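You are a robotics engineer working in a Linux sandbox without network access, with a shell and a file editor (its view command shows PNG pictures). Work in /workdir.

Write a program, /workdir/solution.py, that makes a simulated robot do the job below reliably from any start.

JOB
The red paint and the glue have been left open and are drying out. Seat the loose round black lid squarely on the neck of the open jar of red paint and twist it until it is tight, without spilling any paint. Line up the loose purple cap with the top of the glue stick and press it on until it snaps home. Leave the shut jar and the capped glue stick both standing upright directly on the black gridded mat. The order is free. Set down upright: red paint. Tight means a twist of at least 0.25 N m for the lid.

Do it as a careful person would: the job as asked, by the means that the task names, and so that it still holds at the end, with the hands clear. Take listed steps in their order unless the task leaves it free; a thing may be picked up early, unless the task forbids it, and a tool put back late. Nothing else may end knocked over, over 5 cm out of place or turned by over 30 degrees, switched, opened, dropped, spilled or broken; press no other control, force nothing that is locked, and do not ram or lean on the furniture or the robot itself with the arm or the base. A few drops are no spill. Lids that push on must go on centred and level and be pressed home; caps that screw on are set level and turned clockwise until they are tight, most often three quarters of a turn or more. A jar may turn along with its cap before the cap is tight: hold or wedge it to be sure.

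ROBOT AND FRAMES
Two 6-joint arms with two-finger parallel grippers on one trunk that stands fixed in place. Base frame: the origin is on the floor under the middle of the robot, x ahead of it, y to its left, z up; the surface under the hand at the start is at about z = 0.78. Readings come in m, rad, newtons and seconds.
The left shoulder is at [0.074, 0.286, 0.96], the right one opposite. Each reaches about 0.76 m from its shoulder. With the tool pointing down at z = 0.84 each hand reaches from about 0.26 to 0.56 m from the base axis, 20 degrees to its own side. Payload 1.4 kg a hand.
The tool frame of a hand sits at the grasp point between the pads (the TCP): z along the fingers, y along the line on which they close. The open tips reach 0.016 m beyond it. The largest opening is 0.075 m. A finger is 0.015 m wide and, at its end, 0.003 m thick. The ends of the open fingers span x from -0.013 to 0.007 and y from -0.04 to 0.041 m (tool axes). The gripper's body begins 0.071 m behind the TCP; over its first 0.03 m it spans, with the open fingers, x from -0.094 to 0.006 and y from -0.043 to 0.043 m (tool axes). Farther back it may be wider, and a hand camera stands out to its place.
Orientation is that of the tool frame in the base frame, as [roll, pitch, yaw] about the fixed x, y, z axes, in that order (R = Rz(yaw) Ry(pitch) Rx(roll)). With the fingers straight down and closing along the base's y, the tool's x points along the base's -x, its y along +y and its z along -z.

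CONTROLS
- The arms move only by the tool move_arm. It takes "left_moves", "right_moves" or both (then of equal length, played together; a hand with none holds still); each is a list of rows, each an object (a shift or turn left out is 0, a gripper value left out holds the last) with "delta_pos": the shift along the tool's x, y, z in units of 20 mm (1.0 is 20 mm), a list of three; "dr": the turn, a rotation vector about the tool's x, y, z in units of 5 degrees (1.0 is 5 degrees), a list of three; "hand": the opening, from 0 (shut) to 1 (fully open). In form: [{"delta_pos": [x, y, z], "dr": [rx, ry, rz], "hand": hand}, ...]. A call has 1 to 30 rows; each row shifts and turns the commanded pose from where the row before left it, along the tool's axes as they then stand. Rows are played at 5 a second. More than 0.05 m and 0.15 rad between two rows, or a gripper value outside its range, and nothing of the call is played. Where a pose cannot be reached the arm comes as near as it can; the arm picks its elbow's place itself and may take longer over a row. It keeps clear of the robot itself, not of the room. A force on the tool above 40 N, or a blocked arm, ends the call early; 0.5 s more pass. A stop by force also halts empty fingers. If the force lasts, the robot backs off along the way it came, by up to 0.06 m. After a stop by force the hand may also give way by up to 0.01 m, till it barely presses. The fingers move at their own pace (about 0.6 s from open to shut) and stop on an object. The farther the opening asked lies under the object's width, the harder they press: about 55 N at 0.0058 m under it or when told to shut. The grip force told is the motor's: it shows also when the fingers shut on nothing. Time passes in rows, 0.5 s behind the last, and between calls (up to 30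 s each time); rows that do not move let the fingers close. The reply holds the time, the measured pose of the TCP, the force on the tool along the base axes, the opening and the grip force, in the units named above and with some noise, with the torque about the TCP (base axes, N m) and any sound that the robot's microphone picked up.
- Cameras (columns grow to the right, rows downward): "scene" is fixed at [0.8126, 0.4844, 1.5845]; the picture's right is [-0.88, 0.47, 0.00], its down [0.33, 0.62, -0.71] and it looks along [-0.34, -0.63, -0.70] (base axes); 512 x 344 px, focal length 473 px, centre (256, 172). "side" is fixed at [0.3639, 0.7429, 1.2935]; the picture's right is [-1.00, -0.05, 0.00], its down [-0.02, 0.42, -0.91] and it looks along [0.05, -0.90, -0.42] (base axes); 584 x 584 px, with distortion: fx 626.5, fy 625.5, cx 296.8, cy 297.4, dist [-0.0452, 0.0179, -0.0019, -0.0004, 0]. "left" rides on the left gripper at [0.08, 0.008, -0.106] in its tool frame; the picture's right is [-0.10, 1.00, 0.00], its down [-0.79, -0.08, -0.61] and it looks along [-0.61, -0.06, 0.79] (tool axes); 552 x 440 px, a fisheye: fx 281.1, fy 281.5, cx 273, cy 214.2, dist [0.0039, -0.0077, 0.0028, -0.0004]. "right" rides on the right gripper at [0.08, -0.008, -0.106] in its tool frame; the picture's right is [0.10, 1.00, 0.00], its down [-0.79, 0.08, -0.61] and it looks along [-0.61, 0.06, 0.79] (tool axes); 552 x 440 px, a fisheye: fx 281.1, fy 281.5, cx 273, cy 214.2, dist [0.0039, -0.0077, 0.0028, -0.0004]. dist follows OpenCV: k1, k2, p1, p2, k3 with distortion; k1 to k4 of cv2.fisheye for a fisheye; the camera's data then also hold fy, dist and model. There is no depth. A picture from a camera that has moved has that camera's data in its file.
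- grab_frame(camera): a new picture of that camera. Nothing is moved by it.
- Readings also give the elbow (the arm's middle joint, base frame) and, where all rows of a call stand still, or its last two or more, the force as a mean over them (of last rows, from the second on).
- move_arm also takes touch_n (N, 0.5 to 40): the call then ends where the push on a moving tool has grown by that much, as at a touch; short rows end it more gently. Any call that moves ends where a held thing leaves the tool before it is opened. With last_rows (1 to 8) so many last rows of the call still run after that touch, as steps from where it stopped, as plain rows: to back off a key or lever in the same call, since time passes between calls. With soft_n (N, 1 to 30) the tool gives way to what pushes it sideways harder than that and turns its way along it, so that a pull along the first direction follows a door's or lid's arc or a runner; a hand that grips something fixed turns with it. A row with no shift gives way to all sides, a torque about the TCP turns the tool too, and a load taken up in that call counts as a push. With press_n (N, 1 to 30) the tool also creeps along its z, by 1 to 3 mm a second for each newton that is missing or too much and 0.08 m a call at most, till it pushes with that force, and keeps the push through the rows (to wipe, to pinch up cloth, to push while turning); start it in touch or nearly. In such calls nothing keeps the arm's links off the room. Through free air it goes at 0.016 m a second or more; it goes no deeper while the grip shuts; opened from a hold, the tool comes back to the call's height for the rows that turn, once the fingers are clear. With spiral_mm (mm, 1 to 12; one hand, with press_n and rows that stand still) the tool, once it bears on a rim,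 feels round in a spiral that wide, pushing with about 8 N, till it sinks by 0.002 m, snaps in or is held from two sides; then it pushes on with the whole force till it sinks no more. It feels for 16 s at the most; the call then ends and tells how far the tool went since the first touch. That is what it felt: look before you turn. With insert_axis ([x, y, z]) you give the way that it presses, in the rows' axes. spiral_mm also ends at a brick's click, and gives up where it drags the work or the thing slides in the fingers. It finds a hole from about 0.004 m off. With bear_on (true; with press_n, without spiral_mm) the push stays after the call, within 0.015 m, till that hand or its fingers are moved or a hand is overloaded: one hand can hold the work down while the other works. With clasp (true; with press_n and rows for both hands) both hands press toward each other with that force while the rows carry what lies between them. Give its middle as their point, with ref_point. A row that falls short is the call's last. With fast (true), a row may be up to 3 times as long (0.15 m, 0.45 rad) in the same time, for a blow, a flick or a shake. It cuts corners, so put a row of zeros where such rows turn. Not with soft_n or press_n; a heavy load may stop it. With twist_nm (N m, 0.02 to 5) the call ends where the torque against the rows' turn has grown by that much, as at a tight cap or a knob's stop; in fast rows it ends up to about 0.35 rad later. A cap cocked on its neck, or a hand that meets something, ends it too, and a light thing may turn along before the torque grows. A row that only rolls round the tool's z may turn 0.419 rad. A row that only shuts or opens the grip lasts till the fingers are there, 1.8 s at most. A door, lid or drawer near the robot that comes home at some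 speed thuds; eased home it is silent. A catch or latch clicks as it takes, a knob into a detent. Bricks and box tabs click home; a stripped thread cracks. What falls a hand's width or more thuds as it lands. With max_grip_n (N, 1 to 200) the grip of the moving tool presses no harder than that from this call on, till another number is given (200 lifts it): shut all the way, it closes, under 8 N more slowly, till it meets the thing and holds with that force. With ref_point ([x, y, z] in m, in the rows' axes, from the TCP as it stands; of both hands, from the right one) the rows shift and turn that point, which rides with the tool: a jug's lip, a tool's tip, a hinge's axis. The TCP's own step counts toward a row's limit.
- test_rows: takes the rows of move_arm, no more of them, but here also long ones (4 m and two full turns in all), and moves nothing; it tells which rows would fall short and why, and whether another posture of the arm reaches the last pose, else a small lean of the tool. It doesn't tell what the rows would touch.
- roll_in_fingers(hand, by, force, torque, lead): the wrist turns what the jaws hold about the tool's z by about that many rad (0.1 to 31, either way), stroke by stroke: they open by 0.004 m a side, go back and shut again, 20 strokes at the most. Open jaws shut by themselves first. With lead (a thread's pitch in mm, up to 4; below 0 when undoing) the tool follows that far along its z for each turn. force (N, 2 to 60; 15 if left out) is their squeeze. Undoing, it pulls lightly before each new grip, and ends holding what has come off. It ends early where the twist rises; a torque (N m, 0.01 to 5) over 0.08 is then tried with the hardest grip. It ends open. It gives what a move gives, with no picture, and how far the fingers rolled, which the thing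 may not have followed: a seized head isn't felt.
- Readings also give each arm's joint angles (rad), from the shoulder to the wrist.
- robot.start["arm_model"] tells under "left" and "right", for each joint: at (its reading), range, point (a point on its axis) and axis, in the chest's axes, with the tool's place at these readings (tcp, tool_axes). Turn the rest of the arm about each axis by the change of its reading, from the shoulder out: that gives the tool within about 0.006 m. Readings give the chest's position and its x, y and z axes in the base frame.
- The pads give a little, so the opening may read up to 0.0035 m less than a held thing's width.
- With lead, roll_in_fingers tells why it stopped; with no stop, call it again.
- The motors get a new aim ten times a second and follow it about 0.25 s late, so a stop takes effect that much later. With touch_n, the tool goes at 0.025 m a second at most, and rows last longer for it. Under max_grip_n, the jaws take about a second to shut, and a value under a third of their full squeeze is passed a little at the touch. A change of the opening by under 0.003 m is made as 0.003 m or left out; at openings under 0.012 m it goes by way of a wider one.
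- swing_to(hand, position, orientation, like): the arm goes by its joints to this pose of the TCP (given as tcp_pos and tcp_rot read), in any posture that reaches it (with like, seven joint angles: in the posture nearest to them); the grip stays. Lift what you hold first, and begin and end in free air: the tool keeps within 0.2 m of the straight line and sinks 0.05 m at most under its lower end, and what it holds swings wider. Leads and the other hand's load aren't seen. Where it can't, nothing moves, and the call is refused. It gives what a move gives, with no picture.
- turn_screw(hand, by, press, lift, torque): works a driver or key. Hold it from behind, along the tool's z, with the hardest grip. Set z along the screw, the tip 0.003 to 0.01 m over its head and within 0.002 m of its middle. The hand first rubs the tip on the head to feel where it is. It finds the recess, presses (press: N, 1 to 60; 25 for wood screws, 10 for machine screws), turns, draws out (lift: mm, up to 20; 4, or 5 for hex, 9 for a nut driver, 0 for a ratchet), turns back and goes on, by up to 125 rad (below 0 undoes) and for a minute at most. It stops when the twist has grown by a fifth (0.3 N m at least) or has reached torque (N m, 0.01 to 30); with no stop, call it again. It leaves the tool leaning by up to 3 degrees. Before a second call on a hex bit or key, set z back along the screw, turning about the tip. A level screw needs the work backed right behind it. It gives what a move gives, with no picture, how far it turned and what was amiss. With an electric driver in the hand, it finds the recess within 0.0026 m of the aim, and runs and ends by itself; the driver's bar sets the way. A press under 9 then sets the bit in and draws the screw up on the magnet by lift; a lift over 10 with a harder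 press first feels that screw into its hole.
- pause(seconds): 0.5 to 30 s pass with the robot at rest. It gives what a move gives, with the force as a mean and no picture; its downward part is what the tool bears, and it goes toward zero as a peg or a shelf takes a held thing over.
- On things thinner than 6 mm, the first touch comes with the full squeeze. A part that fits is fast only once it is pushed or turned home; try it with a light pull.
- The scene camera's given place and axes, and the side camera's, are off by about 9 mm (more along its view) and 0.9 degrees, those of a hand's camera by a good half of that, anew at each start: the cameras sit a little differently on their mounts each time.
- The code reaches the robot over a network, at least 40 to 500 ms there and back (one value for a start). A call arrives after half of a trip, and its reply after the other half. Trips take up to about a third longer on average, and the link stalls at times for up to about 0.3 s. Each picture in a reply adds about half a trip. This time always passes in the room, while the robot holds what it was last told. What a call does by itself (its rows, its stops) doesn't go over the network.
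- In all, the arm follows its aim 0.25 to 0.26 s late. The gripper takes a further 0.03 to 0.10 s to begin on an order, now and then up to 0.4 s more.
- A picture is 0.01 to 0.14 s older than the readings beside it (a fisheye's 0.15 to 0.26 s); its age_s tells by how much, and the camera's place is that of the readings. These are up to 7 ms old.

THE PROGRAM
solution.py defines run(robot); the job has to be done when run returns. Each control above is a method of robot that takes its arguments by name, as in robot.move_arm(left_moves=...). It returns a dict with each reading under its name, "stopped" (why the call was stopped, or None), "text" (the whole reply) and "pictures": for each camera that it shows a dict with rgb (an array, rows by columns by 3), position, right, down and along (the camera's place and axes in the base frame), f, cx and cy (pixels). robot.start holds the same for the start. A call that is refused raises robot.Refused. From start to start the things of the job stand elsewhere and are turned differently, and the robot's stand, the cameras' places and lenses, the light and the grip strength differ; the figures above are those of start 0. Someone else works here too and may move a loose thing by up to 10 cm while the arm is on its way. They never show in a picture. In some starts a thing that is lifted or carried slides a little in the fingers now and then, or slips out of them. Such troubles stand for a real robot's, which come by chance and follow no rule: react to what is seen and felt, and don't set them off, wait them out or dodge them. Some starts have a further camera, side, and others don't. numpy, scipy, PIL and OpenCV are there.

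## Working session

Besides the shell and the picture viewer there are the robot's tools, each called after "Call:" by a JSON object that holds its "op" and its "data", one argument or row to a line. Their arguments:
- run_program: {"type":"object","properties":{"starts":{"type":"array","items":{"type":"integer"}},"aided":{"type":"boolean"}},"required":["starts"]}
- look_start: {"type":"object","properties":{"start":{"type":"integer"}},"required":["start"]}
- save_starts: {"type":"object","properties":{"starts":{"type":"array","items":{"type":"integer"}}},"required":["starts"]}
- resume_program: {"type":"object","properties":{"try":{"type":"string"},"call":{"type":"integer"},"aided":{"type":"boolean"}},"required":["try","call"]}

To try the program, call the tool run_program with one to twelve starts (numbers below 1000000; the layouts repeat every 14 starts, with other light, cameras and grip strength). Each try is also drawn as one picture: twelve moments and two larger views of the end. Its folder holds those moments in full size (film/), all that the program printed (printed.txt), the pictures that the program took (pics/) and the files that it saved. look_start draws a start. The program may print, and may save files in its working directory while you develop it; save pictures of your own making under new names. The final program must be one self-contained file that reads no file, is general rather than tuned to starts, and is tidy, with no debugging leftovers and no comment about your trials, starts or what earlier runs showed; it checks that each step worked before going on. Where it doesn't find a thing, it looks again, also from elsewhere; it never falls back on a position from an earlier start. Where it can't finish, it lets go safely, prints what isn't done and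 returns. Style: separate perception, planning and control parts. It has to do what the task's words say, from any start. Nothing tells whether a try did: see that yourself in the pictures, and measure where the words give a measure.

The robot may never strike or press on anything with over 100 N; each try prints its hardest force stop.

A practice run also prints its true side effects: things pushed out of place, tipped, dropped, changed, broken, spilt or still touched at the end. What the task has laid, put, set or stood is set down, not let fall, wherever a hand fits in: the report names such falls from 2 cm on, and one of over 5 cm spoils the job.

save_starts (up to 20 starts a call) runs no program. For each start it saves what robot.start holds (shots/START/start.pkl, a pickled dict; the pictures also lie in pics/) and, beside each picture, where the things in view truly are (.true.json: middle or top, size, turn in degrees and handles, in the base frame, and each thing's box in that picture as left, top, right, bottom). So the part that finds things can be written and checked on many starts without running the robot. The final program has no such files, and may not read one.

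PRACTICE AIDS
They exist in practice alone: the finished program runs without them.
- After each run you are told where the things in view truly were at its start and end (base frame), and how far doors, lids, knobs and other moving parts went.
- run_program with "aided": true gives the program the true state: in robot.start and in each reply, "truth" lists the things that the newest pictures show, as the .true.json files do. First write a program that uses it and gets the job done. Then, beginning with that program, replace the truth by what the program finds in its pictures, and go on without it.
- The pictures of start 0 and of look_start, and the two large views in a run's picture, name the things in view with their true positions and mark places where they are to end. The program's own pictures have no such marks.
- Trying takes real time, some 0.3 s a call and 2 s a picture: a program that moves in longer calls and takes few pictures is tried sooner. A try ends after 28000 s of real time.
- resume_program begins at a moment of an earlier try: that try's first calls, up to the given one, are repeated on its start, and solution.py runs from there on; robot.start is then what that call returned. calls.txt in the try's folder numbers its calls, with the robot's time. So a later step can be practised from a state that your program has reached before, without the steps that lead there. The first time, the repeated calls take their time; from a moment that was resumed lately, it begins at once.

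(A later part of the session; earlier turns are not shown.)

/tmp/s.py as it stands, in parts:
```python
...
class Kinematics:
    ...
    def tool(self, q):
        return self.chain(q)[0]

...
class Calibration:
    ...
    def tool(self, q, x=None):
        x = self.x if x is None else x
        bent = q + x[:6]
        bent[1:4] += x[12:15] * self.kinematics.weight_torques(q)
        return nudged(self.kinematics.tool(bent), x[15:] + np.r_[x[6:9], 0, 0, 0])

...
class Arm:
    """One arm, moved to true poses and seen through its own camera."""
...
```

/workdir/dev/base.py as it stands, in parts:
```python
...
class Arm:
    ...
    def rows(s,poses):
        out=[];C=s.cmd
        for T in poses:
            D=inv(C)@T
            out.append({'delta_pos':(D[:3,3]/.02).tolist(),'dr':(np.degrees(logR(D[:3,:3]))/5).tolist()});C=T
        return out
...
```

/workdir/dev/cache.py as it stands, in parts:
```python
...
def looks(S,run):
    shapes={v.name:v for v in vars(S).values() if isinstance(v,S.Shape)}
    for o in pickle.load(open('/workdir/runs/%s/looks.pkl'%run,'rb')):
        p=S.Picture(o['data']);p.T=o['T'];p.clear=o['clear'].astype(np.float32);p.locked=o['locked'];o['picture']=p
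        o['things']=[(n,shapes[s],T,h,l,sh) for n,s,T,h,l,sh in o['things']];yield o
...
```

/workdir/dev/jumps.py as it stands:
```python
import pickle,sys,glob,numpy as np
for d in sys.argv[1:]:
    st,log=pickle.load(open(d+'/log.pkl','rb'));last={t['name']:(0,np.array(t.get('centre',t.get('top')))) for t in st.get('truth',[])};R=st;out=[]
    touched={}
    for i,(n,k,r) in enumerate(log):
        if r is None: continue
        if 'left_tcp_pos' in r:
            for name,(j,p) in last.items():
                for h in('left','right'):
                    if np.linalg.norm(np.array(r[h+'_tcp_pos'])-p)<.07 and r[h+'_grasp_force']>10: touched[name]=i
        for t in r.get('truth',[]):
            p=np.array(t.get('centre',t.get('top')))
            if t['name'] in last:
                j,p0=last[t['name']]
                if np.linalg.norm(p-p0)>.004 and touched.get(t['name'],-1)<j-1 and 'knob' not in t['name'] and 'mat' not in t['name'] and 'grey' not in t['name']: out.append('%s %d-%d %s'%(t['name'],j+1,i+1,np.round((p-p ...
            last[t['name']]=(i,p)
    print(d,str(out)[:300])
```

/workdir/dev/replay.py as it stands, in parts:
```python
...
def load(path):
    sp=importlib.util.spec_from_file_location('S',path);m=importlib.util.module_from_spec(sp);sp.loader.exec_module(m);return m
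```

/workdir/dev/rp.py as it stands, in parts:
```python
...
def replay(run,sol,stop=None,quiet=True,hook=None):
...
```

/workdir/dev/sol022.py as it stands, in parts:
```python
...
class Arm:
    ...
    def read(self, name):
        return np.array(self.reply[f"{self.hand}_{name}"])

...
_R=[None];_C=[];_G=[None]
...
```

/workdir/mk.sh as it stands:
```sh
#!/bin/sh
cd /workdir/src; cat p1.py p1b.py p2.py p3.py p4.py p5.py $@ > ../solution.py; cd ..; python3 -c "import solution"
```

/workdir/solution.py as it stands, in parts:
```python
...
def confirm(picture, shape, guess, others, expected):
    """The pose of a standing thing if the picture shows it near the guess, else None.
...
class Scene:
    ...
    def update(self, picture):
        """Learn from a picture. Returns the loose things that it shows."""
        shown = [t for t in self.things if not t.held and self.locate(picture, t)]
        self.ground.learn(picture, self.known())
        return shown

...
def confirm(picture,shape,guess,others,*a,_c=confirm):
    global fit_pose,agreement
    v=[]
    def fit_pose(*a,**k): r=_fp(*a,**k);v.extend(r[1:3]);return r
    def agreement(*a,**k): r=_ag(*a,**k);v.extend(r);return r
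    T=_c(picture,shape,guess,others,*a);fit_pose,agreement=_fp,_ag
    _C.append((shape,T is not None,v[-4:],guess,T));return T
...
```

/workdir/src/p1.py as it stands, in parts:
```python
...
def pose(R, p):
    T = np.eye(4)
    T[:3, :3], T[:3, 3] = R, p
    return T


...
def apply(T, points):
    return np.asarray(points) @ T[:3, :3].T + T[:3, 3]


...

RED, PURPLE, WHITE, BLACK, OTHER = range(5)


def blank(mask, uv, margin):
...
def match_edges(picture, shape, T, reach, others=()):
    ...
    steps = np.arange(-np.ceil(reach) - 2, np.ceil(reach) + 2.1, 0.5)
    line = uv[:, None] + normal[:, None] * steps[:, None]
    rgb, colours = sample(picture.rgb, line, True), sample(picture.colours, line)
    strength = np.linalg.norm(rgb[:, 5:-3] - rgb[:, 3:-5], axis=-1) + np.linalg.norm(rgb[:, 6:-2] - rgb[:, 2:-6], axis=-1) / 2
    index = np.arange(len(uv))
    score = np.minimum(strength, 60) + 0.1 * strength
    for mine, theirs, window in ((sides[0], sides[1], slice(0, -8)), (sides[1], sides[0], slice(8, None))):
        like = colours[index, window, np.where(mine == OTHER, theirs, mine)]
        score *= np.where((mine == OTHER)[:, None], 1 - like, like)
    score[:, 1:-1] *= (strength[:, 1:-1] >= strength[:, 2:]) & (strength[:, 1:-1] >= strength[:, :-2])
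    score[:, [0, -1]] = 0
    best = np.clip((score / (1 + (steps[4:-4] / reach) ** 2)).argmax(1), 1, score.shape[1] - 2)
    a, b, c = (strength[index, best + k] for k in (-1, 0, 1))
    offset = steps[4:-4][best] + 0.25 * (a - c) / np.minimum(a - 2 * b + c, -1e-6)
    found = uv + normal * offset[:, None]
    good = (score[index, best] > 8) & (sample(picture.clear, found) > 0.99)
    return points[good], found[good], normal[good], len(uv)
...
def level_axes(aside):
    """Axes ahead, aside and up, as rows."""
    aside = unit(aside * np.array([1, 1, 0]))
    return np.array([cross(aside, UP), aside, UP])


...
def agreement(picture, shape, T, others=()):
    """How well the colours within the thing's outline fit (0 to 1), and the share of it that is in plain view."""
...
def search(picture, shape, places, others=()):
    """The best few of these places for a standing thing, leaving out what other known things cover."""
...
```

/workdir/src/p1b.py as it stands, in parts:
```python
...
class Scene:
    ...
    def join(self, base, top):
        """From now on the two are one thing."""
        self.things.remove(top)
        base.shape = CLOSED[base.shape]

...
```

View /workdir/pics/z.png

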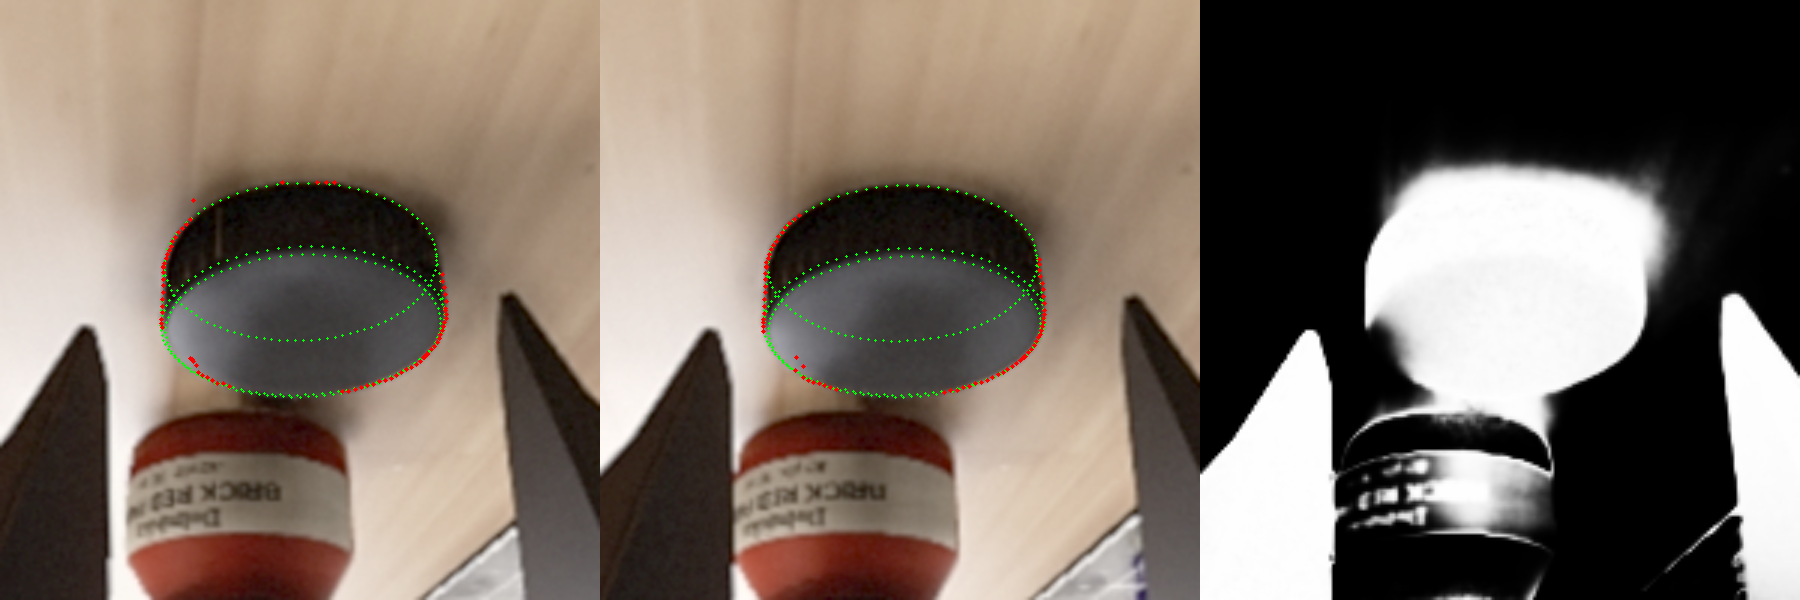

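```bash
cd /workdir && python3 dev/jumps.py runs/022_start* | cut -c1-200; for r in runs/022_start*; do echo $r; grep -E "lower .* cap|push_cap" $r/dev.txt | cut -c1-110; done
```

```text
runs/022_start16 []
runs/022_start19 []
runs/022_start20 []
runs/022_start21 []
runs/022_start22 []
runs/022_start23 []
runs/022_start24 []
runs/022_start9 []
runs/022_start16
  lower 41 cap tilt 38 edge 78.7 aim [0.0 0.0 0.0] got [0.4 0.1 -7.1]
  = 44 push_cap False 0.0s
  lower 54 cap tilt 50 edge 71.5 aim [-0.8 0.0 0.0] got [-0.7 -0.3 -2.6]
  = 58 push_cap True 0.0s
runs/022_start19
  lower 42 cap tilt 8 edge 78.7 aim [0.0 0.0 0.0] got [-0.6 -0.2 -6.0]
  = 46 push_cap True 0.0s
runs/022_start20
  lower 43 cap tilt 20 edge 78.7 aim [0.0 0.0 0.0] got [1.7 -0.6 -7.0]
  = 47 push_cap True 0.0s
runs/022_start21
  lower 43 cap tilt 8 edge 78.7 aim [0.0 0.0 0.0] got [1.5 -0.2 -6.7]
  = 46 push_cap False 0.0s
  lower 53 cap tilt 8 edge 71.5 aim [0.0 0.0 0.0] got [-1.2 0.2 -2.9]
  = 57 push_cap True 0.0s
runs/022_start22
  lower 40 cap tilt 8 edge 78.7 aim [0.0 0.0 0.0] got [1.2 0.0 -6.4]
  = 43 push_cap False 0.0s
  lower 52 cap tilt 8 edge 71.5 aim [-0.2 -0.0 0.0] got [0.5 0.1 1.1]
  = 56 push_cap True 0.0s
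runs/022_start23
  lower 44 cap tilt 32 edge 78.7 aim [0.0 0.0 0.0] got [-0.5 -0.1 -7.4]
  = 47 push_cap False 0.0s
  lower 51 cap tilt 32 edge 71.5 aim [0.6 -0.0 0.0] got [0.4 0.0 -0.1]
  = 54 push_cap False 0.0s
  lower 60 cap tilt 32 edge 71.5 aim [1.2 0.0 0.0] got [0.7 -0.5 0.5]
  = 63 push_cap False 0.0s
  lower 66 cap tilt 32 edge 71.5 aim [-1.2 0.0 0.0] got [-1.1 -0.0 -0.5]
  = 69 push_cap False 0.0s
  lower 72 cap tilt 32 edge 71.5 aim [1.4 0.2 0.0] got [0.2 0.2 -0.4]
  = 77 push_cap True 0.0s
runs/022_start24
  lower 38 cap tilt 26 edge 78.7 aim [0.0 0.0 0.0] got [1.5 -0.0 -7.2]
  = 41 push_cap False 0.0s
  lower 51 cap tilt 26 edge 71.5 aim [-0.2 -0.0 0.0] got [-2.4 -0.4 -1.0]
  = 54 push_cap False 0.0s
  lower 64 cap tilt 26 edge 71.5 aim [-0.2 0.0 0.0] got [-0.1 -0.2 0.2]
  = 67 push_cap False 0.0s
  lower 73 cap tilt 26 edge 71.5 aim [0.2 0.2 0.0] got [0.8 0.0 1.1]
  = 76 push_cap False 0.0s
  lower 86 cap tilt 26 edge 71.5 aim [-0.8 0.0 0.0] got [-0.8 0.0 -0.7]
  = 89 push_cap False 0.0s
  lower 99 cap tilt 26 edge 71.5 aim [-0.0 0.2 0.0] got [0.8 0.0 -0.1]
  = 103 push_cap False 0.0s
  lower 110 cap tilt 26 edge 71.5 aim [-0.4 0.4 0.0] got [0.2 0.1 -0.5]
  = 114 push_cap False 0.0s
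  lower 127 cap tilt 26 edge 71.5 aim [-1.2 0.0 0.0] got [0.3 0.1 1.3]
  = 131 push_cap False 0.0s
  lower 136 cap tilt 26 edge 71.5 aim [-1.4 -0.0 0.0] got [-2.0 0.1 -1.0]
  = 140 push_cap False 0.0s
  lower 148 cap tilt 26 edge 71.5 aim [-1.0 -0.2 0.0] got [0.3 -0.7 0.8]
  = 152 push_cap False 0.0s
  lower 162 cap tilt 26 edge 71.5 aim [-1.0 0.2 0.0] got [-2.0 -0.6 -0.5]
  = 165 push_cap True 0.0s
runs/022_start9
  lower 38 cap tilt 32 edge 78.7 aim [0.0 0.0 0.0] got [-0.3 -0.1 -8.4]
  = 42 push_cap True 0.0s
```

```bash
cd /workdir && grep -B14 -A12 "^Setback" runs/022_start24/dev.txt | cut -c1-220
```

```text
  bear 150 13 z 67.0 [-0.9 -1.1 11.1] gap 22.1
  bear 151 18 z 65.9 [ 0.5 -0.2 18.1] gap 22.1
   !! 152 move_arm None ['heard: snap']
  bear 152 0 z 61.4 [-1.9 -1.2 -1.5] gap 22.1
  = 152 push_cap False 0.0s
  look 154 r lock 0.2/0.1 | jar +111/59/77/100 e[-0.4 -0.7 -0.3] | stick +55/50/91/67 e[9.5 3.0 -11.2] t0/2 | lid +50/100/88/100 e[-0.3 1.3 0.3] | cap* 14>18/19 e[2.8 0.9 -3.7] t1/2
  settle 7 [6.6 1.8 4.9] -> [0.2 0.6 1.1 0.4 0.1 0.2]
  lower 162 cap tilt 26 edge 71.5 aim [-1.0 0.2 0.0] got [-2.0 -0.6 -0.5]
  bear 163 8 z 58.6 [-0.5 -0.6  3.9] gap 22.1
  bear 164 11 z 57.8 [-2.5 -1.2  9.7] gap 22.1
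  bear 165 0 z 59.3 [-4.8 -2.1 -0.8] gap 22.1
  = 165 push_cap True 0.0s
> 165 release right
  look 168 r lock 0.5/0.1 | jar +88/52/77/100 e[-0.3 -0.3 -0.2] | stick +113/84/93/100 e[0.1 0.1 -0.1] | lid +49/100/89/100 e[-0.0 1.1 0.3]
Setback: the glue stick is not where it was.
> 168 clear_hands
> 171 find glue stick
> 171 move glue stick <8>
  = 171 transfer (right 0.454 0.365 [ 0.56 -0.21  0.79] 0.178) 0.1s
> 171 reach right glue stick 0.048 0.365 0.454 0.045
  look 173 r lock 0.7/0.1 | jar +93/54/78/100 e[-0.2 -0.2 -0.2] | stick +107/71/94/100 e[0.2 0.1 -0.0] | lid +47/98/88/100 e[-0.0 1.5 0.3]
  look 175 r lock 0.4/0.1 | jar +122/60/79/100 e[-0.6 -0.7 -0.5] | stick +120/64/89/100 e[0.1 0.1 -0.1] | lid +51/100/83/100 e[0.1 3.0 0.3]
  settle 2 [0.8 0.9 -3.1] -> [0.6 0.4 1.4 0.1 -0.3 0.1]
> 177 take right glue stick
  look 181 r lock 0.4/0.0 | jar +117/60/79/100 e[-0.2 -0.4 -0.4] | stick* 77>78/66 e[0.5 -0.1 0.3] t1/1 | lid +53/100/86/100 e[0.2 1.5 0.2]
> 181 bring right [ 0.56 -0.21  0.8 ] 0.178
> 182 set_down right [ 0.56 -0.21  0.79] 0.178
```

```bash
cd /workdir && awk '/> .* cap_glue/{f=1} f' runs/022_start24/dev.txt | sed -n 1,80p | sed -E 's/jar [^|]*\| //; s/lid [^|]*\| //' | cut -c1-170
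```

```text
> 22 cap_glue
> 22 find glue stick cap
  = 22 transfer (right 0.454 0.366 [ 0.47 -0.14  0.84] 0.367) 0.1s
> 22 reach right cap 0.017 0.366 0.454 0.045
  look 24 r lock 1.3/0.2 | stick +82/63/84/97 e[0.4 -0.0 -0.0] | cap +51/84/93/100 e[-0.4 0.1 -0.3]
  look 26 r nolock | stick +58/45/68/81 e[-0.2 0.3 0.5] | cap +62/86/95/100 e[1.9 1.5 -2.1]
  settle 2 [2.7 0.5 -4.6] -> [0.4 -0.4 -1.1 -0.1 0.2 -0.1]
> 28 take right cap
  look 32 r lock 0.8/0.3 | stick +26/36/70/61 e[1.4 0.5 -0.1] | cap* 39>40/46 e[2.7 1.9 -2.5]
> 32 bring right [ 0.47 -0.14  0.88] 0.367
  look 34 r lock 0.3/0.1 | stick +113/80/90/100 e[0.1 -0.2 0.0] | cap* 22>40/41 e[2.6 1.3 -3.0]
  look 36 r lock 0.4/0.0 | stick +101/73/89/92 e[0.1 -0.0 -0.0] | cap* 28>39/39 e[2.8 1.5 -2.4]
  settle 1 [0.4 -0.7 -1.2] -> [0.3 -0.1 -1.2 0.2 0.2 -0.0]
  lower 38 cap tilt 26 edge 78.7 aim [0.0 0.0 0.0] got [1.5 -0.0 -7.2]
  bear 39 8 z 68.6 [-1.  -1.2  6.4] gap 22.1
  bear 40 13 z 67.2 [-1.4 -0.9 11.3] gap 22.1
  bear 41 0 z 69.3 [-1.3 -0.4  0.6] gap 22.1
  = 41 push_cap False 0.0s
  look 43 r lock 0.5/0.1 | stick +82/67/91/76 e[0.7 0.5 -0.2] t0/2 | cap* 19>18/19 e[3.0 1.8 -2.8]
  settle 7 [0.4 -0.6 3.9] -> [1.4 0.7 1.3 0.7 -0.5 0.1]
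  lower 51 cap tilt 26 edge 71.5 aim [-0.2 -0.0 0.0] got [-2.4 -0.4 -1.0]
  bear 52 8 z 68.8 [0.9 1.  6.2] gap 22.1
  bear 53 13 z 67.1 [ 0.5  0.1 11.1] gap 22.1
  bear 54 0 z 68.8 [-4.7 -2.4 -1.7] gap 22.1
  = 54 push_cap False 0.0s
  look 56 r lock 0.4/0.1 | stick +72/59/91/78 e[1.5 0.3 -0.3] t0/2 | cap* 13>22/22 e[3.6 1.7 -3.5]
  settle 7 [0.5 -0.6 2.5] -> [0.2 0.2 1.0 0.2 -0.3 0.1]
  lower 64 cap tilt 26 edge 71.5 aim [-0.2 0.0 0.0] got [-0.1 -0.2 0.2]
  bear 65 8 z 68.4 [-1.8  0.4  5.5] gap 22.1
  bear 66 13 z 66.9 [-2.3  0.6 11.9] gap 22.1
  bear 67 0 z 69.0 [-1.9 -1.   0.3] gap 22.1
  = 67 push_cap False 0.0s
  look 69 r lock 0.2/0.0 | stick +81/65/90/79 e[0.3 0.2 -0.2] | cap* 15>26/26 e[2.7 1.8 -2.6]
  settle 3 [-0.4 -0.4 1.8] -> [0.1 0.2 1.4 0.3 -0.2 0.2]
  lower 73 cap tilt 26 edge 71.5 aim [0.2 0.2 0.0] got [0.8 0.0 1.1]
  bear 74 8 z 69.2 [-1.1  1.   5.9] gap 22.1
  bear 75 13 z 67.5 [ 1.7  1.2 11.5] gap 22.1
  bear 76 0 z 69.5 [0.5 0.  0.7] gap 22.1
  = 76 push_cap False 0.0s
  look 78 r lock 0.2/0.1 | stick +65/54/89/76 e[1.4 0.7 -0.2] t0/2 | cap* 16>17/17 e[3.3 1.6 -2.9]
  settle 7 [0.2 -0.4 4.0] -> [-0.5 -0.3 1.0 0.2 -0.0 -0.1]
  lower 86 cap tilt 26 edge 71.5 aim [-0.8 0.0 0.0] got [-0.8 0.0 -0.7]
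  bear 87 8 z 68.8 [0.2 0.3 6.1] gap 22.1
  bear 88 13 z 67.4 [ 0.5 -0.4 11.6] gap 22.1
  bear 89 0 z 69.1 [1.8 0.8 0.3] gap 22.1
  = 89 push_cap False 0.0s
  look 91 r lock 0.4/0.0 | stick +73/60/89/75 e[0.9 0.5 -0.2] t0/2 | cap* 13>16/16 e[3.0 1.5 -3.2]
  settle 7 [0.7 -0.0 4.3] -> [-0.5 -0.1 0.6 0.0 0.2 0.1]
  lower 99 cap tilt 26 edge 71.5 aim [-0.0 0.2 0.0] got [0.8 0.0 -0.1]
  bear 100 8 z 68.5 [-0.1 -0.5  6.2] gap 22.1
  bear 101 13 z 67.0 [ 2.8  1.2 13. ] gap 22.1
  bear 102 18 z 65.5 [ 0.9 -0.2 16.4] gap 22.1
  bear 103 0 z 68.3 [2.1 0.9 1.2] gap 22.1
  = 103 push_cap False 0.0s
  look 105 r lock 0.6/0.1 | stick +67/55/90/76 e[1.5 0.3 -0.2] t0/2 | cap* 17>20/22 e[3.2 1.3 -3.4] t0/1
  settle 4 [0.6 0.1 3.5] -> [0.1 0.2 1.4 0.5 -0.3 0.2]
  lower 110 cap tilt 26 edge 71.5 aim [-0.4 0.4 0.0] got [0.2 0.1 -0.5]
  bear 111 8 z 68.3 [-1.6 -0.3  5.6] gap 22.1
  bear 112 13 z 67.3 [-0.7 -0.4 11.8] gap 22.1
  bear 113 18 z 66.1 [ 0.  -1.3 17.4] gap 22.1
  bear 114 0 z 68.8 [ 1.3 -0.1  0.4] gap 22.1
  = 114 push_cap False 0.0s
  look 116 r lock 0.3/0.1 | stick +68/55/90/78 e[1.1 0.3 -0.2] t0/2 | cap* 19>23/25 e[2.7 1.5 -2.7] t0/1
  settle 7 [0.2 -0.8 1.8] -> [2.0 1.1 2.6 0.5 -0.5 0.3]
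  settle 3 [2.0 1.1 2.6] -> [-0.1 -0.2 1.9 0.2 0.0 0.0]
  lower 127 cap tilt 26 edge 71.5 aim [-1.2 0.0 0.0] got [0.3 0.1 1.3]
  bear 128 8 z 69.0 [-2.5 -1.   4.6] gap 22.1
  bear 129 13 z 67.2 [-4.  -0.7  9.7] gap 22.1
  bear 130 18 z 66.3 [-0.9 -0.2 17.4] gap 22.1
  bear 131 0 z 68.8 [-2.6 -1.3  0. ] gap 22.1
  = 131 push_cap False 0.0s
  look 133 r lock 0.2/0.0 | stick +63/51/91/78 e[0.7 -0.2 -0.2] t0/2 | cap* 20>25/21 e[3.1 0.8 -2.7] t1/1
  settle 2 [0.1 -0.8 1.8] -> [0.2 -0.2 1.6 0.6 -0.3 0.4]
  lower 136 cap tilt 26 edge 71.5 aim [-1.4 -0.0 0.0] got [-2.0 0.1 -1.0]
  bear 137 8 z 68.8 [2.4 1.  6.6] gap 22.1
  bear 138 13 z 66.9 [ 0.7  0.7 10.3] gap 22.1
  bear 139 18 z 66.0 [-0.3  0.3 16.3] gap 22.1
  bear 140 0 z 68.8 [-0.2 -0.8  0.6] gap 22.1
  = 140 push_cap False 0.0s
  look 142 r lock 0.2/0.1 | stick +84/68/91/79 e[0.6 -0.3 -0.3] t0/1 | cap* 15>24/21 e[3.1 1.0 -2.5] t0/2
```

```bash
cd /workdir && cat dev/d3.py; cat dev/replay.py | head -50
```

```text
from rp import *
rec=[]
def hook(S,J):
    f=S.Arm.play;g=S.Arm.settle;state={}
    def play(s,c,*a):
        f(s,c,*a)
        if state: rec.append((len(S._R[0].log),(s.command-s.q)*1e3,(s.calibration.joints(state['T'])-s.q)*1e3,S.difference(state['T'],s.tool)[:3]*1e3))
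    def settle(s,T,tol):
        state['T']=T;rec.append((0,(s.command-s.q)*1e3,(s.calibration.joints(T)-s.q)*1e3,S.difference(T,s.tool)[:3]*1e3));r=g(s,T,tol);state.clear();return r
    S.Arm.play=play;S.Arm.settle=settle
a,b=int(sys.argv[2]),int(sys.argv[3])
S,J,r=replay(sys.argv[1],'/workdir/dev/sol021.py',b,hook=hook)
np.set_printoptions(precision=1,suppress=True,linewidth=200,formatter={'float':lambda v:'%5.1f'%v})
for i,(n,c,g,m) in enumerate(rec):
    if n>=a or (n==0 and i+1<len(rec) and rec[i+1][0]>=a): print('%3d'%n,'cmd-q',c,'goal-q',g,'miss',m)
import pickle,sys,importlib.util,numpy as np
class Done(BaseException): pass
class Fake:
    class Refused(Exception): pass
    def __init__(s,run,stop=None):
        s.start,s.all=pickle.load(open(run+'/log.pkl','rb'));s.log=[];s.stop=stop
    def __getattr__(s,n):
        def f(**k):
            for rows in (k.get('left_moves'),k.get('right_moves')):
                for i,r in enumerate(rows or []):
                    if np.linalg.norm(r['delta_pos'])*.02>.05 or np.radians(5*np.linalg.norm(r['dr']))>.15:
                        print('FAKE REFUSED',len(s.log),i,np.round(r['delta_pos'],2),np.round(r['dr'],2),file=sys.stderr);raise s.Refused('too far')
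            if len(s.log)>=min(len(s.all),s.stop or 1e9): raise Done()
            e=s.all[len(s.log)]
            if e[0]!=n: print('DIVERGED at',len(s.log),n,e[0]);raise Done()
            s.log.append(e);return e[2]
        return f
def load(path):
    sp=importlib.util.spec_from_file_location('S',path);m=importlib.util.module_from_spec(sp);sp.loader.exec_module(m);return m
```

```bash
cd /workdir && cat > dev/d4.py <<'E'
import sys;sys.path.insert(0,'/workdir/dev')
from rp import *
rec=[]
def hook(S,J):
    f=S.Arm.take_in
    def take_in(s,reply):
        q0=s.q.copy();T0=s.tool;f(s,reply)
        rec.append([len(S._R[0].log),s,q0,s.q.copy(),S.level_axes(s.aside)@(s.tool[:3,3]-T0[:3,3]),None])
    S.Arm.take_in=take_in
    g=S.Arm.play
    def play(s,*a,**k):
        g(s,*a,**k);rec[-1][5]=s.command.copy()
    S.Arm.play=play
a,b=int(sys.argv[3]),int(sys.argv[4])
S,J,r=replay(sys.argv[1],'/workdir/dev/sol%s.py'%sys.argv[2],b+1,hook=hook)
np.set_printoptions(precision=1,suppress=True,linewidth=200,formatter={'float':lambda v:'%5.1f'%v})
for n,s,q0,q,d,c in rec:
    if a<=n<=b and c is not None: print('%3d'%n,'%5.1f'%r.log[n-1][2]['t'],'dq',(q-q0)*1e3,'cmd-q',(c-q)*1e3,'move',d*1e3)
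E
python3 dev/d4.py 022_start24 022 33 66
```

```text
 33  79.3 dq [ -1.9  58.7 -431.5 362.7  -0.7  -6.2] cmd-q [ -1.2   7.6  -2.0  -0.2  -2.4  -0.3] move [ 52.4   0.4  79.5]
 35  83.0 dq [ -0.2   2.4  47.2 -50.6   0.5   1.7] cmd-q [ -2.8  10.6   2.2  -1.6  -2.6   0.2] move [ -2.1  -0.1 -12.3]
 37  85.6 dq [ -0.4   0.4  -1.3   1.8   3.4   0.6] cmd-q [ -1.3   5.9   2.6  -2.8   1.9  -0.5] move [ -0.1  -0.6  -0.0]
 38  89.2 dq [  1.1  17.6  23.6 -43.3   0.8   1.9] cmd-q [ -1.0   2.1  16.0 -10.7  -0.8  -1.9] move [  1.6  -0.1 -12.1]
 39  91.3 dq [  2.5   0.9   9.8  -5.8  -0.6  -1.4] cmd-q [ -2.5  42.8  21.4  61.0   0.6   1.5] move [ -1.8  -0.1  -3.0]
 40  93.5 dq [  0.5   3.0   0.6  -1.7   3.0   2.3] cmd-q [ -0.4  67.8  49.8  89.8  -3.1  -2.1] move [ -0.1  -0.3  -1.4]
 41  95.7 dq [  0.7   0.1  -6.1  -6.1   1.0   2.5] cmd-q [ -0.7  -0.1   6.1   6.1  -1.0  -2.5] move [  3.2   0.0   2.1]
 42  97.7 dq [ -1.4  -6.2  -4.1  24.4  -4.9  -2.3] cmd-q [ -1.7 -12.3 -14.3  11.9  -7.7  -6.2] move [ -3.9   0.4   2.1]
 44 100.3 dq [ -2.9  -1.4  -9.8   9.3  -7.6  -5.4] cmd-q [ -1.1 -15.1  -6.0   5.8  -3.7  -3.1] move [  0.9   1.0   3.0]
 45 101.9 dq [ -0.0  -0.4   0.3   3.0   5.2  -0.0] cmd-q [ -0.7  -8.6  -3.9   4.6   3.4  -1.8] move [ -0.7  -0.5  -0.0]
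 46 103.5 dq [  0.5   0.8  -1.2   2.4   2.2   0.5] cmd-q [ -0.9  -6.0  -1.1   0.3   5.0  -1.6] move [ -0.3  -0.4   0.1]
 47 105.0 dq [  0.4   0.2  -0.7   0.5   0.2   0.4] cmd-q [ -1.0  -3.7  -0.0  -4.4   7.5  -1.3] move [  0.1  -0.0   0.1]
 48 106.6 dq [ -1.1  -1.2   2.3  -3.1  -0.5  -1.0] cmd-q [  0.6  -1.1  -2.3   0.4  10.6   0.2] move [  0.1  -0.0  -0.2]
 49 108.2 dq [  1.8   0.7  -2.2   1.5   6.5   3.5] cmd-q [ -1.5  -1.3   0.9  -1.2   6.6  -3.4] move [  0.3  -0.9   0.5]
 50 109.8 dq [  1.1  -0.8   2.5   5.3   0.1   0.0] cmd-q [ -2.0   0.0  -2.0  -1.0   3.9  -2.0] move [ -1.9  -0.0  -0.9]
 51 111.9 dq [ -0.1   0.6  15.5 -19.1   0.3   0.8] cmd-q [  0.2   9.6   1.1  -0.8  -0.3  -0.8] move [ -0.4  -0.0  -3.5]
 52 114.1 dq [ -1.4   2.3   5.5 -14.8  -3.2  -0.3] cmd-q [  1.4  41.0  25.4  67.3   2.4   0.6] move [  1.6   0.2  -1.7]
 53 116.4 dq [  1.0  -0.4   9.5 -18.1   0.5  -0.9] cmd-q [ -0.9  71.0  40.9 105.8  -1.5   1.2] move [  1.3  -0.0  -1.7]
 54 118.7 dq [ -0.4  -2.0  -0.7 -13.2  -0.5   1.6] cmd-q [  0.4   2.0   0.7  13.2   0.5  -1.6] move [  3.3   0.1   1.8]
 55 120.7 dq [ -2.2  -0.7 -22.7  50.5  -7.0  -0.3] cmd-q [ -3.2 -12.1  -8.1   6.2  -6.6  -4.5] move [ -4.6   1.1   3.9]
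 57 123.2 dq [ -0.1  -0.2  -1.7   1.9  -0.0  -0.1] cmd-q [ -4.4 -14.8  -3.1   1.8  -7.7  -2.6] move [  0.1   0.0   0.5]
 58 124.7 dq [ -1.4   0.4  -4.2  -0.2   0.4  -1.2] cmd-q [ -1.3  -9.3   2.3  -3.9   4.9  -0.3] move [  1.3  -0.6   1.3]
 59 126.3 dq [ -0.3  -0.9   1.7  -0.9  -0.1  -0.2] cmd-q [ -0.5  -4.7  -0.3   6.9   5.6   0.0] move [ -0.2  -0.1  -0.2]
 60 127.8 dq [  1.7  -0.3  -3.2  10.5   3.0   1.6] cmd-q [ -2.0  -2.5   3.0  -1.6   0.4  -1.5] move [ -1.5  -0.2   0.3]
 61 129.4 dq [ -0.7   0.4  -1.0   0.7  -2.3  -0.6] cmd-q [ -0.6  -1.9   2.8  -5.6  -1.1  -0.3] move [  0.2   0.0   0.3]
 62 131.0 dq [  0.3   1.3  -2.2  -2.2   0.9   0.3] cmd-q [ -0.7  -2.5   3.9  -4.4  -4.1  -0.5] move [  1.0   0.0   0.4]
 63 132.6 dq [ -0.5  -1.5   5.8  -3.3  -1.0  -0.5] cmd-q [  0.1   0.0  -3.5   8.1  -1.4   0.2] move [ -0.8  -0.0  -1.1]
 64 134.7 dq [  0.3   0.2  12.1 -17.3   1.1   0.3] cmd-q [ -0.3  10.7   5.4  -3.8  -1.0  -0.3] move [  0.3  -0.0  -2.6]
 65 136.9 dq [  0.5   4.7   6.7  -9.5   0.4  -1.4] cmd-q [ -0.5  38.7  24.4  63.7  -0.2   1.3] move [ -0.2  -0.1  -3.3]
 66 139.1 dq [  1.1  -1.4   8.2 -10.8  -0.0   0.1] cmd-q [ -1.1  72.1  42.2  98.4   0.4  -0.1] move [  0.0  -0.0  -1.5]
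```

```bash
cd /workdir && cat > dev/capstat.py <<'E'
import sys,re,glob
for r in sys.argv[1:]:
    L=open(r+'/dev.txt').read().split('\n');out=[];lock=''
    for i,l in enumerate(L):
        if ' take ' in l and l.endswith(' cap'):
            prev=[x for x in L[:i] if x.startswith('  look')][-1];lock='nolock' if 'nolock' in prev else 'lock'
            nxt=[x for x in L[i:] if x.startswith('  look')][:3]
            e=[re.search(r'cap\*[^|]*e(\[[^\]]*\])',x) for x in nxt];s=re.search(r'stick [^|]*e(\[[^\]]*\])',nxt[-1])
            t=[x for x in L[:i] if 'transfer' in x][-1].split('(')[1].split()
            out=[t[0][0],'tilt %.0f az %.0f'%(57.3*float(t[1]),57.3*float(t[-1 if ')' in t[-1] else -2].strip(')'))),lock,'cap',*[x.group(1) if x else '-' for x in e[2:]],'stick',s.group(1) if s else '-'];break
    n=sum('push_cap' in l for l in L);z=[l.split()[4] for l in L if l.startswith('  bear') and l.split()[2]=='0'][:max(n-1,0)][:4]
    print(r[5:],*out,'tries',n,*z)
E
python3 dev/capstat.py runs/02[012]_start*
```

```text
020_start5 r tilt 8 az 22 lock cap [0.3 0.6 -0.6] stick [-0.5 0.8 0.7] tries 0
020_start7 r tilt 8 az 30 lock cap [0.2 0.9 -1.3] stick [-0.2 0.2 0.4] tries 0
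021_start10 r tilt 32 az 21 nolock cap [0.4 -0.1 -1.2] stick [-0.6 -0.5 0.6] tries 0
021_start11 r tilt 8 az 23 lock cap [0.5 1.1 -1.2] stick [-0.2 0.2 0.3] tries 0
021_start14 r tilt 8 az 22 lock cap [-0.5 1.1 0.0] stick [-0.2 0.3 0.3] tries 0
021_start15 r tilt 26 az 25 lock cap [0.2 0.5 -0.4] stick [-0.5 -0.3 0.6] tries 0
021_start16 r tilt 38 az 23 nolock cap [1.7 1.5 -0.9] stick [-0.2 0.1 0.4] tries 0
021_start17 r tilt 8 az 32 lock cap [0.1 1.1 -1.0] stick [-0.2 0.3 0.1] tries 0
021_start18 r tilt 14 az 41 lock cap [-0.1 0.5 -0.4] stick [-0.3 0.4 0.2] tries 0
021_start9 r tilt 32 az 14 nolock cap [1.6 0.1 -0.8] stick [-0.6 -0.2 0.6] tries 0
022_start16 r tilt 38 az 23 nolock cap [0.8 0.7 -1.1] stick [0.2 0.4 0.0] tries 2 71.4
022_start19 r tilt 8 az 23 lock cap [-1.8 0.0 0.8] stick [-0.3 0.5 -0.1] tries 1
022_start20 r tilt 20 az 38 lock cap [-0.3 0.8 0.2] stick [-0.0 0.6 -0.1] tries 1
022_start21 r tilt 8 az 30 lock cap [-0.5 -0.2 -0.1] stick [-0.1 0.3 -0.1] tries 2 71.9
022_start22 r tilt 8 az 31 lock cap [-0.2 0.2 0.6] stick [-0.2 0.3 -0.1] tries 2 72.6
022_start23 r tilt 32 az 17 lock cap [1.2 0.6 -1.4] stick [0.1 0.0 -0.0] tries 5 70.9 70.5 70.9 70.4
022_start24 r tilt 26 az 21 nolock cap [2.8 1.5 -2.4] stick [0.1 -0.0 -0.0] tries 11 69.3 68.8 69.0 69.5
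022_start9 r tilt 32 az 15 nolock cap [0.3 0.3 -0.3] stick [-0.0 -0.0 -0.0] tries 1
```

```bash
cd /workdir && cat dev/cache.py; cat > dev/ed.py <<'E'
def sub(f,a,b,n=1):
    f='/workdir/src/'+f;s=open(f).read(); assert s.count(a)>=1,(f,a); assert n==0 or s.count(a)==1,('many',f,a); open(f,'w').write(s.replace(a,b))
E
python3 dev/cache.py dev/sol022.py 022_start16 022_start9 022_start19 022_start20 022_start21 022_start22 022_start23 022_start24 2>&1 | tail -3
```

```text
"""cache the looks of runs: picture data with solved poses and scene state"""
from rp import *
import pickle,os
def cache(run,sol):
    out=[]
    def hook(S,J):
        f=S.Job.look
        def look(s,arm):
            r=f(s,arm);p=arm.picture;R=S._R[0]
            out.append(dict(n=len(R.log),hand=arm.hand,data=R.log[-1][2]['pictures'][arm.hand],T=p.T.copy(),clear=p.clear>0,locked=p.locked,tool=arm.tool,gap=arm.gap,mat=s.scene.mat,
              things=[(t.name,t.shape.name,None if t.pose is None else t.pose.copy(),t.held,t.lost,t in r) for t in s.scene.things],truth=R.log[-1][2].get('truth'),start_truth=R.start.get('truth')))
            return r
        S.Job.look=look
    replay(run,sol,hook=hook);pickle.dump(out,open('/workdir/runs/%s/looks.pkl'%run,'wb'))
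def looks(S,run):
    shapes={v.name:v for v in vars(S).values() if isinstance(v,S.Shape)}
    for o in pickle.load(open('/workdir/runs/%s/looks.pkl'%run,'rb')):
        p=S.Picture(o['data']);p.T=o['T'];p.clear=o['clear'].astype(np.float32);p.locked=o['locked'];o['picture']=p
        o['things']=[(n,shapes[s],T,h,l,sh) for n,s,T,h,l,sh in o['things']];yield o
if __name__=='__main__':
    for run in sys.argv[2:]: cache(run,sys.argv[1])
```

```bash
cd /workdir && nproc && python3 - <<'E'
import sys;sys.path.insert(0,'dev')
from ed import sub
sub('p1.py','score *= np.where((mine == OTHER)[:, None], 1 - like, like)','score *= np.where((mine == OTHER)[:, None], np.maximum(1 - like, FLOOR), like)')
sub('p1.py','RED, PURPLE, WHITE, BLACK, OTHER = range(5)\n','RED, PURPLE, WHITE, BLACK, OTHER = range(5)\nFLOOR = 0.25\n')
E
./mk.sh; cat > dev/t_conf.py <<'E'
import sys;sys.path.insert(0,'/workdir/dev')
from cache import *
from multiprocessing import Pool
import glob
TN={'paint jar':'brick red paint jar','glue stick':'glue stick','lid':'lid','cap':'glue stick cap'};H={'paint jar':.029,'glue stick':.0398,'lid':.0064,'cap':.0128}
def truthpos(S,o,name):
    th={t['name']:t for t in o['truth'] or []};m=[t for t in o['start_truth'] if t['name']=='glass craft mat']
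    if TN[name] not in th or not m: return None
    tr=th[TN[name]];return S.apply(o['mat'],np.array(tr['centre'])-np.r_[m[0].get('centre',m[0].get('top'))[:2],S.MAT_Z]),tr.get('tilt') or 0
def work(a):
    run,opts=a;S=load('/workdir/solution.py');vars(S).update(opts);out=[];rng=np.random.default_rng(0)
    for o in looks(S,run):
        for n,shape,T,held,lost,sh in o['things']:
            t=truthpos(S,o,n)
            if held or t is None or t[1]>1 or t[0][2]-H[n]>.79: continue
            foot=t[0]-[0,0,H[n]];foot[2]=S.MAT_Z if foot[2]>.783 else S.TABLE_Z
            others=[(s,TT) for nn,s,TT,h,l,_ in o['things'] if nn!=n and not l]
            g=S.pose(np.eye(3),foot+np.r_[rng.normal(0,.002,2),0]);col,vis=S.agreement(o['picture'],shape,S.pose(np.eye(3),foot),others)
            if vis<.6: continue
            R=S.confirm(o['picture'],shape,g,others,True);N=S.confirm(o['picture'],shape,g,others,False)
            out.append((shape.name,run,o['n'],R is not None,N is not None,np.nan if R is None else 1e3*np.linalg.norm((S.apply(R,[0,0,H[n]])-t[0])[:2]),np.linalg.norm(foot-o['T'][:3,3])))
    return out
if __name__=='__main__':
    runs=[r.split('/')[-2] for r in glob.glob('/workdir/runs/02[1-9]*/looks.pkl')]
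    for opts in eval(sys.argv[1]):
        out=sum(Pool().map(work,[(r,opts) for r in runs]),[]);print(opts)
        for s in sorted({o[0] for o in out}):
            for nm,f in (('near',lambda d:d<.22),('far',lambda d:d>=.22)):
                x=[o for o in out if o[0]==s and f(o[6])];e=np.array([o[5] for o in x])
                if x: print('  %-13s %-4s n %3d ok %.2f new %.2f err med %.2f p90 %.2f max %.1f'%(s,nm,len(x),np.mean([o[3] for o in x]),np.mean([o[4] for o in x]),np.nanmedian(e),np.nanpercentile(e,90),np.nanmax(e)))
E
time python3 dev/t_conf.py "[dict(FLOOR=0),dict(FLOOR=.2),dict(FLOOR=.4)]"
```

```text
2
{'FLOOR': 0}
  cap           near n  33 ok 1.00 new 1.00 err med 0.34 p90 0.92 max 2.7
  cap           far  n  47 ok 0.85 new 0.79 err med 0.26 p90 0.80 max 1.3
  capped stick  near n  50 ok 1.00 new 1.00 err med 0.50 p90 0.80 max 1.1
  capped stick  far  n 186 ok 0.97 new 0.91 err med 1.25 p90 2.49 max 6.3
  glue stick    near n 103 ok 1.00 new 0.99 err med 0.36 p90 0.77 max 2.3
  glue stick    far  n  87 ok 0.99 new 0.91 err med 0.50 p90 0.92 max 1.7
  jar           near n  70 ok 1.00 new 0.90 err med 0.95 p90 2.28 max 4.7
  jar           far  n 301 ok 1.00 new 0.97 err med 0.87 p90 2.05 max 8.8
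  lid           near n  52 ok 0.87 new 0.79 err med 0.82 p90 1.31 max 5.1
  lid           far  n 229 ok 0.98 new 0.97 err med 1.03 p90 1.97 max 8.3
  shut jar      near n 177 ok 1.00 new 0.89 err med 0.97 p90 2.88 max 7.1
  shut jar      far  n  61 ok 1.00 new 0.98 err med 0.71 p90 1.30 max 2.8
{'FLOOR': 0.2}
  cap           near n  33 ok 1.00 new 1.00 err med 0.34 p90 0.92 max 2.7
  cap           far  n  47 ok 0.85 new 0.79 err med 0.26 p90 0.80 max 1.3
  capped stick  near n  50 ok 1.00 new 1.00 err med 0.50 p90 0.80 max 1.1
  capped stick  far  n 186 ok 0.97 new 0.93 err med 1.29 p90 2.48 max 6.4
  glue stick    near n 103 ok 1.00 new 0.99 err med 0.37 p90 0.86 max 2.7
  glue stick    far  n  87 ok 1.00 new 0.93 err med 0.50 p90 1.05 max 1.8
  jar           near n  70 ok 1.00 new 0.90 err med 0.94 p90 2.28 max 4.7
  jar           far  n 301 ok 1.00 new 0.97 err med 0.87 p90 2.06 max 8.8
  lid           near n  52 ok 0.98 new 0.92 err med 0.86 p90 1.26 max 5.1
  lid           far  n 229 ok 0.98 new 0.97 err med 1.04 p90 1.97 max 8.3
  shut jar      near n 177 ok 1.00 new 0.90 err med 0.97 p90 1.87 max 6.9
  shut jar      far  n  61 ok 1.00 new 1.00 err med 0.71 p90 1.30 max 2.8
{'FLOOR': 0.4}
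  cap           near n  33 ok 1.00 new 1.00 err med 0.34 p90 0.92 max 2.7
  cap           far  n  47 ok 0.85 new 0.79 err med 0.26 p90 0.80 max 1.3
  capped stick  near n  50 ok 1.00 new 1.00 err med 0.50 p90 0.80 max 1.0
  capped stick  far  n 186 ok 0.97 new 0.94 err med 1.29 p90 2.46 max 6.4
  glue stick    near n 103 ok 1.00 new 0.99 err med 0.37 p90 0.85 max 3.0
  glue stick    far  n  87 ok 1.00 new 0.93 err med 0.50 p90 1.03 max 1.8
  jar           near n  70 ok 1.00 new 0.90 err med 0.94 p90 2.28 max 4.7
  jar           far  n 301 ok 1.00 new 0.97 err med 0.87 p90 2.09 max 8.7
  lid           near n  52 ok 1.00 new 0.98 err med 0.86 p90 1.25 max 5.1
  lid           far  n 229 ok 0.98 new 0.97 err med 1.03 p90 1.97 max 8.3
  shut jar      near n 177 ok 1.00 new 0.91 err med 0.94 p90 1.60 max 6.3
  shut jar      far  n  61 ok 1.00 new 1.00 err med 0.71 p90 1.30 max 2.8
real	3m26.271s
user	6m26.669s
sys	0m10.511s
```

```bash
cd /workdir && cat > dev/t_out.py <<'E'
import sys;sys.path.insert(0,'/workdir/dev')
from t_conf import *
S=load('/workdir/solution.py');rows=[]
for r in sorted(glob.glob('/workdir/runs/%s*/looks.pkl'%sys.argv[1])):
    run=r.split('/')[-2]
    for o in looks(S,run):
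        for n,shape,T,held,lost,sh in o['things']:
            t=truthpos(S,o,n)
            if t is None or not sh: continue
            e=1e3*(S.apply(T,[0,0,H[n]])-t[0])
            if np.linalg.norm(e[:2])>float(sys.argv[2]): rows.append((run[9:],o['n'],shape.name,'L' if o['locked'] else 'u',np.round(e,1).tolist(),'d%.2f'%np.linalg.norm(t[0]-o['T'][:3,3]),t[1]))
for r in rows: print(*r)
E
python3 dev/t_out.py 022 3.5 | head -50
```

```text
16 24 jar L [-1.9, 3.3, -0.1] d0.41 0
16 26 jar u [-1.8, 5.2, -0.0] d0.38 0
16 83 capped stick L [2.2, -4.5, -0.1] d0.50 0
16 172 shut jar u [1.5, -3.9, -3.3] d0.17 0
16 174 shut jar u [1.0, -3.5, -2.6] d0.13 0
19 145 jar L [-0.2, 4.6, -0.0] d0.20 0
19 294 shut jar L [5.6, 4.5, -3.0] d0.50 12
19 323 shut jar L [2.6, 5.2, -2.9] d0.46 12
20 153 shut jar u [-1.7, 3.6, 0.2] d0.14 0
20 177 capped stick u [4.4, -0.5, -0.8] d0.34 0
21 163 shut jar u [6.2, -3.4, -3.3] d0.18 0
21 165 shut jar u [6.3, -3.6, -2.8] d0.14 0
22 90 capped stick L [1.8, -3.2, -0.2] d0.51 0
22 169 shut jar u [0.4, 3.9, -0.4] d0.14 0
22 195 capped stick L [2.1, -3.4, -0.2] d0.51 0
23 102 capped stick L [2.0, -6.1, -0.1] d0.56 0
23 109 capped stick L [3.8, -10.4, -0.1] d0.54 0
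23 179 shut jar u [-1.1, 3.5, -0.4] d0.14 0
24 26 lid u [0.2, 8.8, -0.5] d0.43 0
24 154 glue stick L [9.5, 3.0, -11.2] d0.17 2
24 199 jar L [-0.7, 4.7, -0.2] d0.29 0
24 276 shut jar u [-0.4, 4.7, -0.7] d0.14 0
9 144 shut jar u [-1.3, 4.1, 0.1] d0.14 0
```

```bash
cd /workdir && python3 - <<'E'
import pickle
st,log=pickle.load(open('runs/022_start19/log.pkl','rb'))
n,k,r=log[265];print(len(k['left_moves']));print('\n'.join(l for l in r['text'].split('\n') if not l.startswith(('right','chest'))))
print(log[264][2]['left_tcp_pos'],log[264][2]['t'],log[264][2]['left_grasp_force'])
for t in log[272][2]['truth']:
    if t['name'] in('lid','brick red paint jar'): print(t)
E
sed -n 260,272p runs/022_start19/calls.txt | cut -c1-200
```

```text
24
t: 565.4
left_tcp_pos: [0.529, 0.0684, 0.872]
left_tcp_rot: [-3.119, 0.56, 2.642]
left_ft_force: [-0.4, -0.9, -0.5]
left_moment: [-0.01, 0.0, -0.01]
left_finger_gap: 0.0
left_grasp_force: 37.1
left_joint angles: [0.447, 0.695, 0.0, 1.374, 0.515, 1.52, -0.045]
left_elbow: [0.23, 0.219, 1.163]
left joints allow a turn about the tool's z of: [2.094, -2.094]
stopped in row 14 (left hand): the held thing left the tool; the commanded pose is now the measured one
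260 554.8 s move_arm
261 556.2 s move_arm
262 558.0 s move_arm
263 558.3 s grab_frame
264 560.7 s move_arm
265 561.0 s grab_frame
266 565.4 s move_arm
267 566.8 s move_arm
268 568.2 s move_arm
269 569.7 s move_arm
270 572.5 s move_arm
271 578.9 s move_arm
272 585.1 s move_armTraceback (most recent call last):
  File "<stdin>", line 4, in <module>
KeyError: 'left_tcp_pos'
```

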